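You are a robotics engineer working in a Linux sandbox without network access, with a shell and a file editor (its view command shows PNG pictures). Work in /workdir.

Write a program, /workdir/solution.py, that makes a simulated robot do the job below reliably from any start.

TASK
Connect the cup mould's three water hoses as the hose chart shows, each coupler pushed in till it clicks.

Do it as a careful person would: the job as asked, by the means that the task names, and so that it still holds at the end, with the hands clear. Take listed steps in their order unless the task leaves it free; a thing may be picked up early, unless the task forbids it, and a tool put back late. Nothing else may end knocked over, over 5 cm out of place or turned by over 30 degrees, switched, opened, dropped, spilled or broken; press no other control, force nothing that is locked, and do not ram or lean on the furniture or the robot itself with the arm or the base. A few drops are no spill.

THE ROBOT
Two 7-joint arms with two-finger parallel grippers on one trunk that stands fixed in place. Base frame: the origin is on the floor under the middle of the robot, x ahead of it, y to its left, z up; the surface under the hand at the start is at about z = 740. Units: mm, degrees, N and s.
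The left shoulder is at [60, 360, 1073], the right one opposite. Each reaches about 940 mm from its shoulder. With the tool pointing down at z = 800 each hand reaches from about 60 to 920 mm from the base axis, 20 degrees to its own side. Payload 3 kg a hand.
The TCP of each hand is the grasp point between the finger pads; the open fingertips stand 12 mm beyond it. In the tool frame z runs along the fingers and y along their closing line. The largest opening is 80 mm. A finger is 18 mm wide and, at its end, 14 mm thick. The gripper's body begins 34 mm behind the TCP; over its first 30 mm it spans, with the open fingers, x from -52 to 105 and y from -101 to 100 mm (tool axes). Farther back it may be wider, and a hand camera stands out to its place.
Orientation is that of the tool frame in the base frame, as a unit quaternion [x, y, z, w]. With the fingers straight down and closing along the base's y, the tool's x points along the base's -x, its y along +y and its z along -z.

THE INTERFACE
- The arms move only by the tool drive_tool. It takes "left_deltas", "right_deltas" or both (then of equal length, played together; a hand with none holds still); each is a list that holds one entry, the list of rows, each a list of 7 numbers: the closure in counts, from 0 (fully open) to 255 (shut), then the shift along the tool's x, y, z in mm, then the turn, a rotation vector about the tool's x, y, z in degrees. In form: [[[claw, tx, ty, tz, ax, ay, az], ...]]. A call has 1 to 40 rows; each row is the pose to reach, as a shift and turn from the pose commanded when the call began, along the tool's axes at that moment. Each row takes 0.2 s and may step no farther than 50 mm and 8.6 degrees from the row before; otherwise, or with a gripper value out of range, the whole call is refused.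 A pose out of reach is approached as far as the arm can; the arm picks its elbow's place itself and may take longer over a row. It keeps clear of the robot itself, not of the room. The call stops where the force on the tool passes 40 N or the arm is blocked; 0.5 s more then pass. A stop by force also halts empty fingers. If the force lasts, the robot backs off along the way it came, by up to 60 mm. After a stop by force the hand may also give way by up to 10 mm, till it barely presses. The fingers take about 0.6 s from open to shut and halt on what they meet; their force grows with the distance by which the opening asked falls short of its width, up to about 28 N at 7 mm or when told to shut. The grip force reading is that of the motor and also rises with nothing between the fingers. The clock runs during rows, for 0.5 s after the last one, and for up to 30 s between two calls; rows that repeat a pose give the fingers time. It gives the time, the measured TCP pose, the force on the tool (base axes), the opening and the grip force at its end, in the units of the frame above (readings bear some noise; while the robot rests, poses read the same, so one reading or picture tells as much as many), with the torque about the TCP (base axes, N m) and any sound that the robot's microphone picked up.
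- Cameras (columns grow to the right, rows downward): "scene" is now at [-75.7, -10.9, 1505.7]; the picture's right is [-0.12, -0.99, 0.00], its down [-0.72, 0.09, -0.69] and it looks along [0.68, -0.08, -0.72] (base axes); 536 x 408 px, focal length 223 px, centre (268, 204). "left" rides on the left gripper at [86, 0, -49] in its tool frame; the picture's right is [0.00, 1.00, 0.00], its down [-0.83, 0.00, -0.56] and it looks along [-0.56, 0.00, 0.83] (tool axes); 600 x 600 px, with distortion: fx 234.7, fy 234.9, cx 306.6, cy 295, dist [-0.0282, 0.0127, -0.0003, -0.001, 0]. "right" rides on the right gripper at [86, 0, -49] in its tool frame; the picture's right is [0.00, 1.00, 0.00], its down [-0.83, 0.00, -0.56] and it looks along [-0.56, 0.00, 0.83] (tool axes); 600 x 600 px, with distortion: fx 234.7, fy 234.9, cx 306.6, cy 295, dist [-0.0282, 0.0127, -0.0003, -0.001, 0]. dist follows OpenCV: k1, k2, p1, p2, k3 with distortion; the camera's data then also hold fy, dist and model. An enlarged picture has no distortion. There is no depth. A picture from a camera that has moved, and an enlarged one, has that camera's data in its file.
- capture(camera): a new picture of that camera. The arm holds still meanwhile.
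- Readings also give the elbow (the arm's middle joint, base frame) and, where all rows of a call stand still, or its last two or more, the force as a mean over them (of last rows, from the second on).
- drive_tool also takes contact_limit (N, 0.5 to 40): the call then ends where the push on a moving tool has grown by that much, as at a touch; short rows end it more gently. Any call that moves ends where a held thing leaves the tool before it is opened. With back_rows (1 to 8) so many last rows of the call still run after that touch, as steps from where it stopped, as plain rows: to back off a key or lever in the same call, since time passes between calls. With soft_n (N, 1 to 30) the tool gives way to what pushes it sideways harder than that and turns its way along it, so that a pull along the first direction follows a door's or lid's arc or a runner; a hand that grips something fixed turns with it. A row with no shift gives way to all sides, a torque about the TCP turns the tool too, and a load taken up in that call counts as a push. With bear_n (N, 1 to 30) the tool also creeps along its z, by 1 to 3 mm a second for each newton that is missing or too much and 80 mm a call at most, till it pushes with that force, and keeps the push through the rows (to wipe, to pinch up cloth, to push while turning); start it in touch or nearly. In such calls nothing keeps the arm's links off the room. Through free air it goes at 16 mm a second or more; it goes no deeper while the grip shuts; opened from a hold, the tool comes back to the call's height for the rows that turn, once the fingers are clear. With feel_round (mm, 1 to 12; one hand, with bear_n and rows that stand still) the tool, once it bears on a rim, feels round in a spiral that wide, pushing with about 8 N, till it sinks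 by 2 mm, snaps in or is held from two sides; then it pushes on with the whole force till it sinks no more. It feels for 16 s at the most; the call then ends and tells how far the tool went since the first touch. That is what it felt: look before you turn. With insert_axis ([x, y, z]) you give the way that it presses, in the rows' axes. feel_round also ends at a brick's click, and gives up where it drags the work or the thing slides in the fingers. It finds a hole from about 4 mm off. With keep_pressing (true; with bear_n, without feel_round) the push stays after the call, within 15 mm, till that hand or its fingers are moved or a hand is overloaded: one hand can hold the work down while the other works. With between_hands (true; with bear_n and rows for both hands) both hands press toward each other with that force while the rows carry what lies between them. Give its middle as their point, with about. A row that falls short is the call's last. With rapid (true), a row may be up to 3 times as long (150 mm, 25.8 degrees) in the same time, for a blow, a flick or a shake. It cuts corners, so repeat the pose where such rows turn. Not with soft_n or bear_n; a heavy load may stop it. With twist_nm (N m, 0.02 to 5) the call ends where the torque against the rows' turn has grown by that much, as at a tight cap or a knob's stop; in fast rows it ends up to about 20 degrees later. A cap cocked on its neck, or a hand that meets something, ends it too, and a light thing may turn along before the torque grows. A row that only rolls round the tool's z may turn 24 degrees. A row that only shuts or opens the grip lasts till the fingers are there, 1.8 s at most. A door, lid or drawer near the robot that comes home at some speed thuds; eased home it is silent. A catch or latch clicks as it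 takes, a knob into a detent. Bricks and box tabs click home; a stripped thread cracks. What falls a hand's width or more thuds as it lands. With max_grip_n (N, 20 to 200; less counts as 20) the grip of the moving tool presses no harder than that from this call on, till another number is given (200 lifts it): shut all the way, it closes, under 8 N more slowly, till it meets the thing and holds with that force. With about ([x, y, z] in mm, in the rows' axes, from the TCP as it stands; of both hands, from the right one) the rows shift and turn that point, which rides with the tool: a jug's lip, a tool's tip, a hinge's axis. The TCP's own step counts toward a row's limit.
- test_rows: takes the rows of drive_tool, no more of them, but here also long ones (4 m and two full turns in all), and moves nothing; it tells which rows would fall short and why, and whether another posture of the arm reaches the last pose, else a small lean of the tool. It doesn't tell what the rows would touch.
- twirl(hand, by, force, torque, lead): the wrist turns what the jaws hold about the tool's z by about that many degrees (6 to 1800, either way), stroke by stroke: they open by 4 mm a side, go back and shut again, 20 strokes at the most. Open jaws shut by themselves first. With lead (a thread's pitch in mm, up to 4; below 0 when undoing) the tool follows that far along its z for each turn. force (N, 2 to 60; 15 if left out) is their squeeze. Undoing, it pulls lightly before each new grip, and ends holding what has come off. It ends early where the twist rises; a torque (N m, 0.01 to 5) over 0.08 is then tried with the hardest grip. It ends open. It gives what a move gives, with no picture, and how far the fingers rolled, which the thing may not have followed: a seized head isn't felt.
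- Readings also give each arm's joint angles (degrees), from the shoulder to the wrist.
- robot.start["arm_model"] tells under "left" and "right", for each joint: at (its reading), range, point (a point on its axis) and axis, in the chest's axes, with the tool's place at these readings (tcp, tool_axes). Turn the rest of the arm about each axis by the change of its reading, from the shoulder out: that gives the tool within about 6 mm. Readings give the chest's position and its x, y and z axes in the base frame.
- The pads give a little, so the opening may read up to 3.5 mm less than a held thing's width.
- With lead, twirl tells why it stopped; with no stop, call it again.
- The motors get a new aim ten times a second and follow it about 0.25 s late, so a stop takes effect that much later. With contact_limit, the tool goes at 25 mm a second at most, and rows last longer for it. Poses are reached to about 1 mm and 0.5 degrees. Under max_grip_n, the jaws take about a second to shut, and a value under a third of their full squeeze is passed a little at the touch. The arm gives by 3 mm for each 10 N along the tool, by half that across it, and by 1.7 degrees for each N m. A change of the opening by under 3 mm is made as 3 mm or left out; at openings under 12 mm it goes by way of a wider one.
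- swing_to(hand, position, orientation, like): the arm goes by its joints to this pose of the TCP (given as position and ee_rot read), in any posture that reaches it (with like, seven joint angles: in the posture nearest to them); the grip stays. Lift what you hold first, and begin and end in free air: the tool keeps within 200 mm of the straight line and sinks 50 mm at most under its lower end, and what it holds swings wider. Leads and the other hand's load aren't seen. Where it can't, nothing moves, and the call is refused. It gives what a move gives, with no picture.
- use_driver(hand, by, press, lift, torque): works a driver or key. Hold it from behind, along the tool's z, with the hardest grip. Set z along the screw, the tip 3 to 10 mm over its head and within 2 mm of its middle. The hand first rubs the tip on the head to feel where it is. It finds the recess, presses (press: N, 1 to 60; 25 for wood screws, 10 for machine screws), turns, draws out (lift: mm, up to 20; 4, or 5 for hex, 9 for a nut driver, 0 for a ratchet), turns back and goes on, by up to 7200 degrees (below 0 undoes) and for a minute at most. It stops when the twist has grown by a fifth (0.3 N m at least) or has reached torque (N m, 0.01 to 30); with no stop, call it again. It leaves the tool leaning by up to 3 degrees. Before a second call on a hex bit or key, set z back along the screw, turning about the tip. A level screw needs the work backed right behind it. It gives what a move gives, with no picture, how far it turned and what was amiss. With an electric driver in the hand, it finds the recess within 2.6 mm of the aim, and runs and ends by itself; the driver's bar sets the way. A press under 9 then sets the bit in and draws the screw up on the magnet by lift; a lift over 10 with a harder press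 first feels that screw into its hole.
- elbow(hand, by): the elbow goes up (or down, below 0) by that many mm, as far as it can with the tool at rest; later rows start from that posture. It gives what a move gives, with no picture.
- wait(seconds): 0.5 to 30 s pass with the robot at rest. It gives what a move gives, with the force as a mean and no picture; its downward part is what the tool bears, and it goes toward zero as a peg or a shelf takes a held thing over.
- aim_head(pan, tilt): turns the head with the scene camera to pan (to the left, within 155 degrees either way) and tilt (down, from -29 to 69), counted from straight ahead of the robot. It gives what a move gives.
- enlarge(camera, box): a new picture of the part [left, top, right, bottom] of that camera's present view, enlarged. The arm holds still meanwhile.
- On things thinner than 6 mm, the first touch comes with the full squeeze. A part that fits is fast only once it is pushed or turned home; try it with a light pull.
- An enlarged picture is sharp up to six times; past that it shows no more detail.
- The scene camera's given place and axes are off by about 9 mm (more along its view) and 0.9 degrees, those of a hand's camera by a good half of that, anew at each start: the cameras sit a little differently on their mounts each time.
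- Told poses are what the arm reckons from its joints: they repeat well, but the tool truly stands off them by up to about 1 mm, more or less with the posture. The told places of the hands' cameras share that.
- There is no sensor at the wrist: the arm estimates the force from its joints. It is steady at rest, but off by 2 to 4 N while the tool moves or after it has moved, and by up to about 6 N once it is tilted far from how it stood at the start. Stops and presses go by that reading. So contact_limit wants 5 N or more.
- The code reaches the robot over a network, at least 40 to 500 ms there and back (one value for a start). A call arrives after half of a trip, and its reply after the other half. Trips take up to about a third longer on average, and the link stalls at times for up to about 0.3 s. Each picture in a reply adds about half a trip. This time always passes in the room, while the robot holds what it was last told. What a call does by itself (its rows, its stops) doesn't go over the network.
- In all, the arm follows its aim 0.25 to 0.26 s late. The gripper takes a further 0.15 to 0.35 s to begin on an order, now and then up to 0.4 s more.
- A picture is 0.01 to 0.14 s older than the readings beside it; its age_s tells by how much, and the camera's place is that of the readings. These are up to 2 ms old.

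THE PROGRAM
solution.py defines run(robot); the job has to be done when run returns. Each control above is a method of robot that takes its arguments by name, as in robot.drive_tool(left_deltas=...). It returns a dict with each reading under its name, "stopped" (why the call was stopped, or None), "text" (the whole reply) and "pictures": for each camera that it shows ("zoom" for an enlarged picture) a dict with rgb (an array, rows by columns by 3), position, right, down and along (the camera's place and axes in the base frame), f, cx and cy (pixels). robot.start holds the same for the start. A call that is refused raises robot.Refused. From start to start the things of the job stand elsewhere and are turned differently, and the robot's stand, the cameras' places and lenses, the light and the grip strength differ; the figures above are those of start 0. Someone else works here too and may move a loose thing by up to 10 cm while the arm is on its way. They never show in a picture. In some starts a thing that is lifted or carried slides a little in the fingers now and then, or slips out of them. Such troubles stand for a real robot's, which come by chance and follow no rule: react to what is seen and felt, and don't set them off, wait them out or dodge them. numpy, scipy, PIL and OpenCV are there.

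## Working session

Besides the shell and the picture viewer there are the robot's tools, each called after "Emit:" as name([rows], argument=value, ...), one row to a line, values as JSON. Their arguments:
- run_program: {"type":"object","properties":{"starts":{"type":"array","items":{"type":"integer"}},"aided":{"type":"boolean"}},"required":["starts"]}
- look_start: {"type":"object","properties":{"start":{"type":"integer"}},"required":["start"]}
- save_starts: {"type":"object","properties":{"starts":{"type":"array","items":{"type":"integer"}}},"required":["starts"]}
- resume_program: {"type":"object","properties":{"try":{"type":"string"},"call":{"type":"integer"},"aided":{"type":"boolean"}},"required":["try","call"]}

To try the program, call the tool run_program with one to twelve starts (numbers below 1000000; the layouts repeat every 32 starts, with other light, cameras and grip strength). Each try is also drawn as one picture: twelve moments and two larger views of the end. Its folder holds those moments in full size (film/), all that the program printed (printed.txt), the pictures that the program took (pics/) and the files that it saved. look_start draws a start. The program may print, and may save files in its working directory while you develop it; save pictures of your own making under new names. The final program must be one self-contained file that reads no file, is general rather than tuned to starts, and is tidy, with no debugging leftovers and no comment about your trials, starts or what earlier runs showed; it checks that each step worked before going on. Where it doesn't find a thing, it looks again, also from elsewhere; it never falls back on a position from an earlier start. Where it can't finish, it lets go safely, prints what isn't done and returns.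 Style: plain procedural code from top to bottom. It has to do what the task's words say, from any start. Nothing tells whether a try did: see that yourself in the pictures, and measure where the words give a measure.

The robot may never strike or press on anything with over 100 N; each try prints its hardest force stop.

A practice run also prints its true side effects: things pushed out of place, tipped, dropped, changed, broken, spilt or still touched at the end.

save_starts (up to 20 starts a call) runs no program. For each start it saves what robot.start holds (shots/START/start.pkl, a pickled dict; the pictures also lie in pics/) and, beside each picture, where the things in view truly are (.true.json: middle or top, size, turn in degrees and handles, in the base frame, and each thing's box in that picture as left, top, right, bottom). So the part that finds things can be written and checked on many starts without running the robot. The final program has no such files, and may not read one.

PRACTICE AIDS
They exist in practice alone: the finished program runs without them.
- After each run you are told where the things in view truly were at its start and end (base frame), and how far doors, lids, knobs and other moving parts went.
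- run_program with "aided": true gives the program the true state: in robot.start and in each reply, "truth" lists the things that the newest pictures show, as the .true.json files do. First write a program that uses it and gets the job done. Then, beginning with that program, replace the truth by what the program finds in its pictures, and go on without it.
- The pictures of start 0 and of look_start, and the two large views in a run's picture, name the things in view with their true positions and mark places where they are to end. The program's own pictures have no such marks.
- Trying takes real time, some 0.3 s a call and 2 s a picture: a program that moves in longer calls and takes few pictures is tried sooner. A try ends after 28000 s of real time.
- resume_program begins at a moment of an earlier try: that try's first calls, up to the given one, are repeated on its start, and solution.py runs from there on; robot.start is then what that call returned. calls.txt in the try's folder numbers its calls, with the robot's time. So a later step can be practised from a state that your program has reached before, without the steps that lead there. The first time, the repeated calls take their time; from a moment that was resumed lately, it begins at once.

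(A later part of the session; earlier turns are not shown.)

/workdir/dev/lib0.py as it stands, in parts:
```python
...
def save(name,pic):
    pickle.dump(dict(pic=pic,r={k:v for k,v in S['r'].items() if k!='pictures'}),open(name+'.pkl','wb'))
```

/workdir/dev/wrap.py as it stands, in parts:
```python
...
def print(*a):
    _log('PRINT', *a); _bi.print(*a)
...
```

Emit:
run_program(starts=[428,431,432,434,436,438,444,446])

```text
start 428: the program ran to its end; ended at 385 s after 228 calls; force stops 0; side effects: none; picture: runs/025_start428/film.png
truly, at the start (base frame, mm): blue hose middle [411.0, -12.0, 745.0]; blue coupler middle [515.0, 71.0, 749.0], turned 28.0 degrees; blue coupler middle [529.0, -83.0, 757.0], turned -19.0 degrees; black hose middle [469.0, -112.0, 749.0]; black coupler middle [594.0, -107.0, 749.0], turned -95.0 degrees; black coupler middle [557.0, -195.0, 750.0], turned 166.0 degrees; red hose middle [503.0, -209.0, 745.0]; red coupler middle [655.0, -183.0, 749.0], turned -24.0 degrees; red coupler middle [586.0, -338.0, 749.0], turned -24.0 degrees; hose chart middle [937.0, -70.0, 873.0], turned -90.0 degrees; steel dowel middle [590.0, -655.0, 768.0], turned -90.0 degrees; finger pad middle [508.0, -666.0, 755.0], turned -90.0 degrees
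truly, at the end (base frame, mm): blue hose middle [606.0, 15.0, 773.0]; blue coupler middle [714.0, 98.0, 790.0], turned -63.0 degrees; blue coupler middle [714.0, -70.0, 790.0], turned 88.0 degrees; black hose middle [603.0, -191.0, 774.0]; black coupler middle [715.0, -130.0, 790.0], turned -89.0 degrees; black coupler middle [714.0, -250.0, 790.0], turned -53.0 degrees; red hose middle [617.0, -14.0, 781.0]; red coupler middle [714.0, 161.0, 790.0], turned -82.0 degrees; red coupler middle [714.0, -189.0, 790.0], turned -77.0 degrees; steel dowel middle [646.0, -655.0, 768.0], turned -90.0 degrees; steel dowel middle [590.0, -655.0, 768.0], turned -90.0 degrees; dowel block middle [618.0, -655.0, 751.0], turned -90.0 degrees; finger pad middle [508.0, -666.0, 755.0], turned -90.0 degrees; riser block middle [548.0, 720.0, 762.0], turned -90.0 degrees; locating ring middle [703.0, 767.0, 745.0], turned -90.0 degrees; riser block middle [548.0, 795.0, 762.0], turned -90.0 degrees
All three hoses are connected.

start 431: the program ran to its end; ended at 378 s after 224 calls; force stops 0; side effects: none; picture: runs/025_start431/film.png
truly, at the start (base frame, mm): blue hose middle [450.0, 88.0, 745.0]; blue coupler middle [540.0, 175.0, 749.0], turned 19.0 degrees; blue coupler middle [574.0, 71.0, 749.0], turned 16.0 degrees; black hose middle [518.0, -184.0, 745.0]; black coupler middle [630.0, -128.0, 749.0], turned 0.0 degrees; black coupler middle [632.0, -238.0, 749.0], turned 2.0 degrees; red hose middle [490.0, -245.0, 747.0]; red coupler middle [629.0, -177.0, 749.0], turned 56.0 degrees; red coupler middle [606.0, -346.0, 749.0], turned 31.0 degrees; finger pad middle [508.0, -666.0, 755.0], turned -90.0 degrees; steel dowel middle [590.0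, -655.0, 768.0], turned -90.0 degrees; dowel block middle [618.0, -655.0, 751.0], turned -90.0 degrees; steel dowel middle [646.0, -655.0, 768.0], turned -90.0 degrees
truly, at the end (base frame, mm): blue hose middle [606.0, 14.0, 773.0]; blue coupler middle [714.0, 98.0, 790.0], turned -85.0 degrees; blue coupler middle [714.0, -70.0, 790.0], turned -81.0 degrees; black hose middle [603.0, -190.0, 774.0]; black coupler middle [715.0, -130.0, 790.0], turned -88.0 degrees; black coupler middle [715.0, -250.0, 790.0], turned -82.0 degrees; red hose middle [617.0, -15.0, 781.0]; red coupler middle [714.0, 162.0, 790.0], turned -86.0 degrees; red coupler middle [714.0, -189.0, 790.0], turned -90.0 degrees; steel dowel middle [646.0, -655.0, 768.0], turned -90.0 degrees; steel dowel middle [590.0, -655.0, 768.0], turned -90.0 degrees; dowel block middle [618.0, -655.0, 751.0], turned -90.0 degrees; finger pad middle [508.0, -666.0, 755.0], turned -90.0 degrees; riser block middle [548.0, 720.0, 762.0], turned -90.0 degrees; locating ring middle [703.0, 767.0, 745.0], turned -90.0 degrees; gripper finger middle [508.0, -778.0, 780.0], turned 90.0 degrees
All three hoses are connected.

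start 432: the program ran to its end; ended at 429 s after 243 calls; force stops 0; side effects: none; picture: runs/025_start432/film.png
truly, at the start (base frame, mm): blue hose middle [501.0, 199.0, 747.0]; blue coupler middle [634.0, 215.0, 749.0], turned -25.0 degrees; blue coupler middle [566.0, 81.0, 750.0], turned 168.0 degrees; black hose middle [554.0, 78.0, 745.0]; black coupler middle [677.0, 105.0, 749.0], turned -16.0 degrees; black coupler middle [652.0, -2.0, 749.0], turned -11.0 degrees; red hose middle [521.0, -197.0, 745.0]; red coupler middle [640.0, -101.0, 749.0], turned 10.0 degrees; red coupler middle [656.0, -270.0, 749.0], turned -9.0 degrees
truly, at the end (base frame, mm): blue hose middle [606.0, 64.0, 773.0]; blue coupler middle [714.0, 148.0, 790.0], turned -85.0 degrees; blue coupler middle [714.0, -20.0, 790.0], turned -75.0 degrees; black hose middle [603.0, -140.0, 774.0]; black coupler middle [714.0, -80.0, 790.0], turned -86.0 degrees; black coupler middle [715.0, -200.0, 790.0], turned -83.0 degrees; red hose middle [617.0, 36.0, 781.0]; red coupler middle [714.0, 212.0, 790.0], turned -77.0 degrees; red coupler middle [714.0, -139.0, 790.0], turned -85.0 degrees; steel dowel middle [646.0, -605.0, 768.0], turned -90.0 degrees; steel dowel middle [590.0, -605.0, 768.0], turned -90.0 degrees; dowel block middle [618.0, -605.0, 751.0], turned -90.0 degrees; finger pad middle [508.0, -616.0, 755.0], turned -90.0 degrees; gripper finger middle [508.0, -728.0, 780.0], turned 90.0 degrees; riser block middle [548.0, 770.0, 762.0], turned -90.0 degrees; locating ring middle [703.0, 817.0, 745.0], turned -90.0 degrees
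All three hoses are connected.

start 434: the program ran to its end; ended at 402 s after 225 calls; force stops 0; side effects: none; picture: runs/025_start434/film.png
truly, at the start (base frame, mm): blue hose middle [461.0, 148.0, 748.0]; blue coupler middle [579.0, 186.0, 749.0], turned -34.0 degrees; blue coupler middle [569.0, 81.0, 750.0], turned -150.0 degrees; black hose middle [531.0, 57.0, 745.0]; black coupler middle [649.0, 97.0, 749.0], turned -9.0 degrees; black coupler middle [637.0, -13.0, 749.0], turned -7.0 degrees; red hose middle [478.0, -142.0, 745.0]; red coupler middle [607.0, -59.0, 749.0], turned 4.0 degrees; red coupler middle [604.0, -229.0, 749.0], turned -15.0 degrees; hose chart middle [940.0, 41.0, 873.0], turned -92.0 degrees
truly, at the end (base frame, mm): blue hose middle [606.0, 114.0, 773.0]; blue coupler middle [714.0, 198.0, 790.0], turned -85.0 degrees; blue coupler middle [714.0, 30.0, 790.0], turned -88.0 degrees; black hose middle [603.0, -90.0, 773.0]; black coupler middle [714.0, -30.0, 790.0], turned -88.0 degrees; black coupler middle [714.0, -150.0, 790.0], turned -75.0 degrees; red hose middle [617.0, 85.0, 781.0]; red coupler middle [714.0, 261.0, 790.0], turned -86.0 degrees; red coupler middle [714.0, -89.0, 790.0], turned 82.0 degrees; steel dowel middle [646.0, -555.0, 768.0], turned -90.0 degrees; steel dowel middle [590.0, -555.0, 768.0], turned -90.0 degrees; dowel block middle [618.0, -555.0, 751.0], turned -90.0 degrees; finger pad middle [508.0, -566.0, 755.0], turned -90.0 degrees; gripper finger middle [508.0, -678.0, 780.0], turned 90.0 degrees; riser block middle [548.0, 820.0, 762.0], turned -90.0 degrees; gripper finger middle [508.0, -861.0, 780.0], turned -90.0 degrees
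All three hoses are connected.

start 436: the program ran to its end; ended at 623 s after 356 calls; force stops 0; side effects: none; picture: runs/025_start436/film.png
truly, at the start (base frame, mm): blue hose middle [532.0, -60.0, 751.0]; blue coupler middle [628.0, 10.0, 750.0], turned -170.0 degrees; blue coupler middle [654.0, -65.0, 750.0], turned -158.0 degrees; black hose middle [557.0, -48.0, 745.0]; black coupler middle [680.0, -40.0, 749.0], turned -24.0 degrees; black coupler middle [641.0, -144.0, 749.0], turned -24.0 degrees; red hose middle [513.0, -373.0, 745.0]; red coupler middle [624.0, -266.0, 749.0], turned 15.0 degrees; red coupler middle [655.0, -433.0, 749.0], turned -4.0 degrees
truly, at the end (base frame, mm): blue hose middle [607.0, -42.0, 773.0]; blue coupler middle [714.0, 48.0, 790.0], turned -82.0 degrees; blue coupler middle [714.0, -120.0, 790.0], turned -90.0 degrees; black hose middle [603.0, -240.0, 774.0]; black coupler middle [715.0, -180.0, 790.0], turned -88.0 degrees; black coupler middle [715.0, -300.0, 790.0], turned -87.0 degrees; red hose middle [617.0, -65.0, 781.0]; red coupler middle [714.0, 112.0, 790.0], turned -87.0 degrees; red coupler middle [714.0, -239.0, 790.0], turned -91.0 degrees; riser block middle [548.0, 670.0, 762.0], turned -90.0 degrees; steel dowel middle [646.0, -705.0, 768.0], turned -90.0 degrees; steel dowel middle [590.0, -705.0, 768.0], turned -90.0 degrees; dowel block middle [618.0, -705.0, 751.0], turned -90.0 degrees; locating ring middle [703.0, 717.0, 745.0], turned -90.0 degrees; finger pad middle [508.0, -716.0, 755.0], turned -90.0 degrees; riser block middle [548.0, 745.0, 762.0], turned -90.0 degrees
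All three hoses are connected.

start 438: the program ran to its end; ended at 428 s after 224 calls; force stops 0; side effects: none; picture: runs/025_start438/film.png
truly, at the start (base frame, mm): blue hose middle [444.0, 29.0, 745.0]; blue coupler middle [559.0, 81.0, 749.0], turned -1.0 degrees; blue coupler middle [556.0, -29.0, 749.0], turned -3.0 degrees; black hose middle [553.0, -307.0, 749.0]; black coupler middle [502.0, -178.0, 749.0], turned 149.0 degrees; black coupler middle [418.0, -315.0, 749.0], turned -141.0 degrees; red hose middle [525.0, -289.0, 745.0]; red coupler middle [665.0, -223.0, 749.0], turned -30.0 degrees; red coupler middle [639.0, -393.0, 749.0], turned -11.0 degrees
truly, at the end (base frame, mm): blue hose middle [606.0, 14.0, 775.0]; blue coupler middle [714.0, 98.0, 790.0], turned -87.0 degrees; blue coupler middle [715.0, -70.0, 790.0], turned -89.0 degrees; black hose middle [603.0, -189.0, 777.0]; black coupler middle [715.0, -250.0, 790.0], turned -92.0 degrees; black coupler middle [714.0, -130.0, 790.0], turned 94.0 degrees; red hose middle [617.0, -15.0, 784.0]; red coupler middle [714.0, 162.0, 790.0], turned -87.0 degrees; red coupler middle [714.0, -189.0, 790.0], turned -91.0 degrees; steel dowel middle [646.0, -655.0, 768.0], turned -90.0 degrees; steel dowel middle [590.0, -655.0, 768.0], turned -90.0 degrees; dowel block middle [618.0, -655.0, 751.0], turned -90.0 degrees; finger pad middle [508.0, -666.0, 755.0], turned -90.0 degrees; riser block middle [548.0, 720.0, 762.0], turned -90.0 degrees; locating ring middle [703.0, 767.0, 745.0], turned -90.0 degrees; gripper finger middle [508.0, -778.0, 780.0], turned 90.0 degrees
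All three hoses are connected.

start 444: the program ran to its end; ended at 505 s after 255 calls; force stops 0; side effects: none; picture: runs/025_start444/film.png
truly, at the start (base frame, mm): blue hose middle [488.0, 68.0, 748.0]; blue coupler middle [601.0, 117.0, 749.0], turned -31.0 degrees; blue coupler middle [602.0, 17.0, 750.0], turned -160.0 degrees; black hose middle [548.0, 0.0, 745.0]; black coupler middle [672.0, 17.0, 749.0], turned -18.0 degrees; black coupler middle [638.0, -87.0, 749.0], turned -17.0 degrees; red hose middle [482.0, -232.0, 745.0]; red coupler middle [632.0, -199.0, 749.0], turned -16.0 degrees; red coupler middle [571.0, -358.0, 749.0], turned -35.0 degrees
truly, at the end (base frame, mm): blue hose middle [606.0, -36.0, 773.0]; blue coupler middle [714.0, 48.0, 790.0], turned -87.0 degrees; blue coupler middle [714.0, -120.0, 790.0], turned -88.0 degrees; black hose middle [603.0, -240.0, 774.0]; black coupler middle [714.0, -180.0, 790.0], turned -87.0 degrees; black coupler middle [714.0, -300.0, 790.0], turned -86.0 degrees; red hose middle [617.0, -65.0, 781.0]; red coupler middle [714.0, 111.0, 790.0], turned -87.0 degrees; red coupler middle [714.0, -240.0, 790.0], turned 83.0 degrees; riser block middle [548.0, 670.0, 762.0], turned -90.0 degrees; steel dowel middle [646.0, -705.0, 768.0], turned -90.0 degrees; steel dowel middle [590.0, -705.0, 768.0], turned -90.0 degrees; dowel block middle [618.0, -705.0, 751.0], turned -90.0 degrees; locating ring middle [703.0, 717.0, 745.0], turned -90.0 degrees; finger pad middle [508.0, -716.0, 755.0], turned -90.0 degrees; riser block middle [548.0, 745.0, 762.0], turned -90.0 degrees
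All three hoses are connected.

start 446: the program ran to its end; ended at 485 s after 223 calls; force stops 0; side effects: none; picture: runs/025_start446/film.png
truly, at the start (base frame, mm): blue hose middle [566.0, 125.0, 745.0]; blue coupler middle [677.0, 183.0, 749.0], turned 2.0 degrees; blue coupler middle [680.0, 73.0, 749.0], turned 0.0 degrees; black hose middle [554.0, -149.0, 745.0]; black coupler middle [628.0, -47.0, 749.0], turned 27.0 degrees; black coupler middle [680.0, -145.0, 749.0], turned 30.0 degrees; red hose middle [505.0, -287.0, 747.0]; red coupler middle [633.0, -205.0, 750.0], turned 159.0 degrees; red coupler middle [633.0, -368.0, 749.0], turned 1.0 degrees
truly, at the end (base frame, mm): blue hose middle [656.0, -36.0, 773.0]; blue coupler middle [764.0, 48.0, 790.0], turned -86.0 degrees; blue coupler middle [765.0, -120.0, 790.0], turned -88.0 degrees; black hose middle [653.0, -240.0, 774.0]; black coupler middle [765.0, -180.0, 790.0], turned -88.0 degrees; black coupler middle [765.0, -300.0, 790.0], turned -88.0 degrees; red hose middle [667.0, -65.0, 781.0]; red coupler middle [764.0, 112.0, 790.0], turned -87.0 degrees; red coupler middle [765.0, -239.0, 790.0], turned -88.0 degrees; riser block middle [598.0, 670.0, 762.0], turned -90.0 degrees; steel dowel middle [640.0, -705.0, 768.0], turned -90.0 degrees; steel dowel middle [696.0, -705.0, 768.0], turned -90.0 degrees; dowel block middle [668.0, -705.0, 751.0], turned -90.0 degrees; finger pad middle [558.0, -716.0, 755.0], turned -90.0 degrees; riser block middle [598.0, 745.0, 762.0], turned -90.0 degrees; locating ring middle [753.0, 717.0, 745.0], turned -90.0 degrees
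All three hoses are connected.
```

```bash
cd /workdir; ls runs/024_start345/pics | grep png | tr '\n' ' '; echo; ls runs/024_start345/film
python3 - <<'E'
import glob
from PIL import Image
f=sorted(p for p in glob.glob('/workdir/runs/024_start345/pics/*.png')+glob.glob('/workdir/runs/024_start345/pics/*.jpg') if 'zoom' in p)
print(len(f))
sel=[f[11]]+f[-7:]
W=Image.new('RGB',(1600,800))
for i,p in enumerate(sel):
    W.paste(Image.open(p).convert('RGB').resize((400,400)),(i%4*400,i//4*400))
W.save('/workdir/v/final_check.png')
E
```

```text
000_left.png 000_right.png 000_scene.png 006_zoom.png 008_zoom.png 011_zoom.png 013_zoom.png 016_zoom.png 018_zoom.png 023_zoom.png 026_zoom.png 028_zoom.png 030_zoom.png 033_zoom.png 035_zoom.png 039_zoom.png 044_zoom.png 046_zoom.png 061_zoom.png 064_zoom.png 066_zoom.png 081_zoom.png 083_zoom.png 086_zoom.png 099_zoom.png 104_zoom.png 107_zoom.png 120_zoom.png 123_zoom.png 125_zoom.png 131_zoom.png 134_zoom.png 144_zoom.png 146_zoom.png 148_zoom.png 154_zoom.png 157_zoom.png 166_zoom.png 171_zoom.png 173_zoom.png 178_zoom.png 182_zoom.png 191_zoom.png 193_zoom.png 195_zoom.png 201_zoom.png 204_zoom.png 213_zoom.png 217_zoom.png 219_zoom.png 230_zoom.png 235_zoom.png 237_zoom.png 242_zoom.png 247_zoom.png 256_zoom.png 260_zoom.png 262_zoom.png 267_zoom.png 271_zoom.png 279_zoom.png 282_zoom.png 285_zoom.png 289_zoom.png 294_zoom.png 297_zoom.png 
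00_0s.png
01_26s.png
02_51s.png
03_71s.png
04_97s.png
05_129s.png
06_167s.png
07_211s.png
08_266s.png
09_318s.png
10_397s.png
11_480s.png
63
```

```bash
cd /workdir; python3 - <<'E'
from PIL import Image
d='/workdir/runs/024_start345/pics/'
sel=['035','279','282','285','289','294','297']
W=Image.new('RGB',(1600,800))
for i,p in enumerate(sel):
    W.paste(Image.open(d+p+'_zoom.png').convert('RGB').resize((400,400)),(i%4*400,i//4*400))
im=Image.open('/workdir/runs/024_start345/film/11_480s.png').convert('RGB'); w,h=im.size
W.paste(im.crop((int(w*.36),int(h*.25),int(w*.66),int(h*.65))).resize((400,400),Image.LANCZOS),(1200,400))
W.save('/workdir/v/final_check.png')
E
cmp solution.py runs/025_start446/solution.py && echo same; grep -n "open(\|import os\|pickle\|truth\|imwrite\|\.save(" solution.py
```

```text
same
```

View /workdir/v/final_check.png

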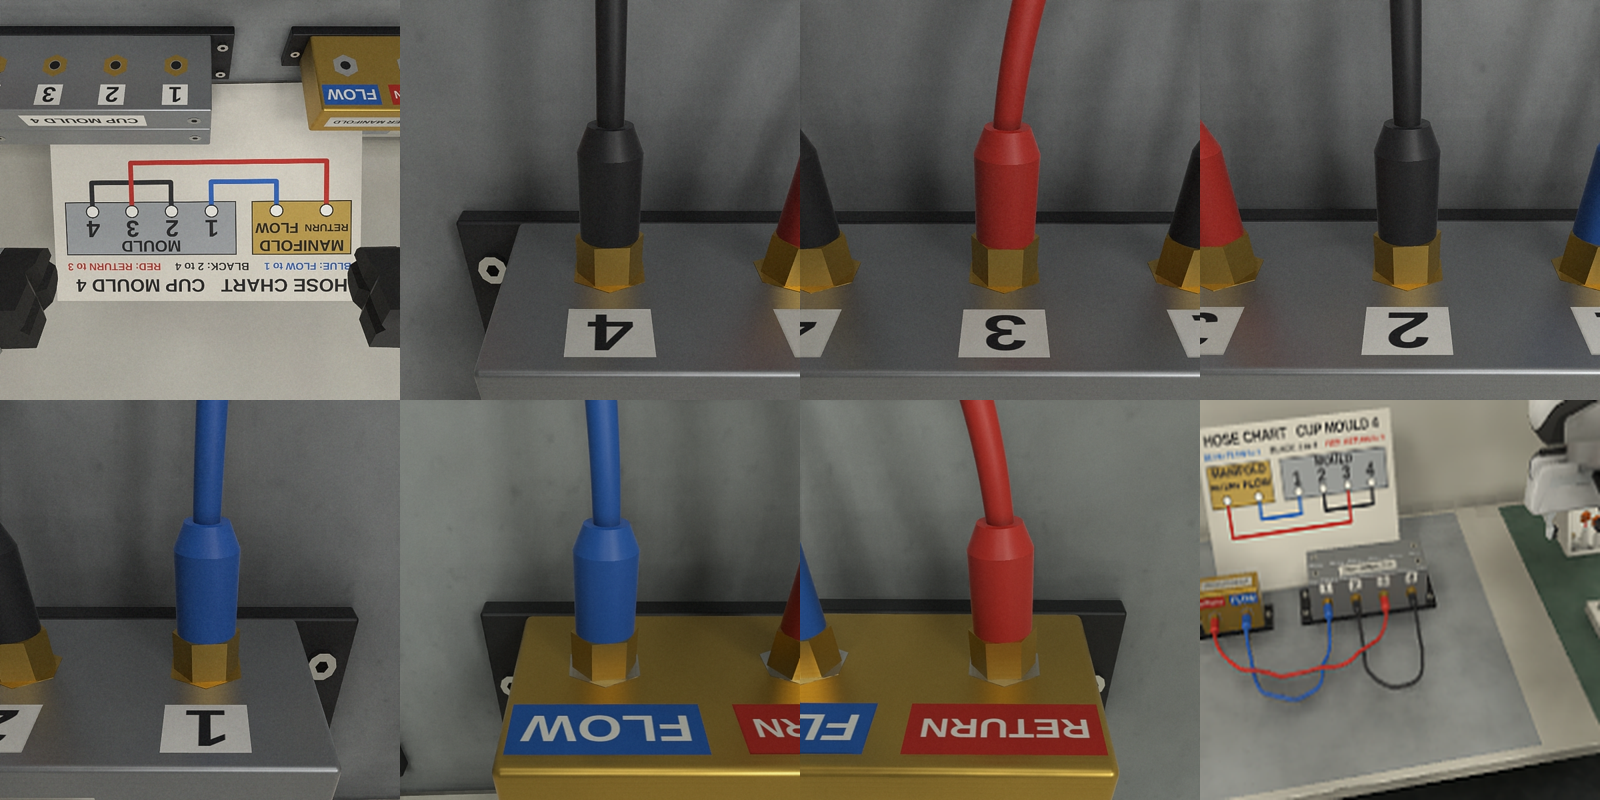

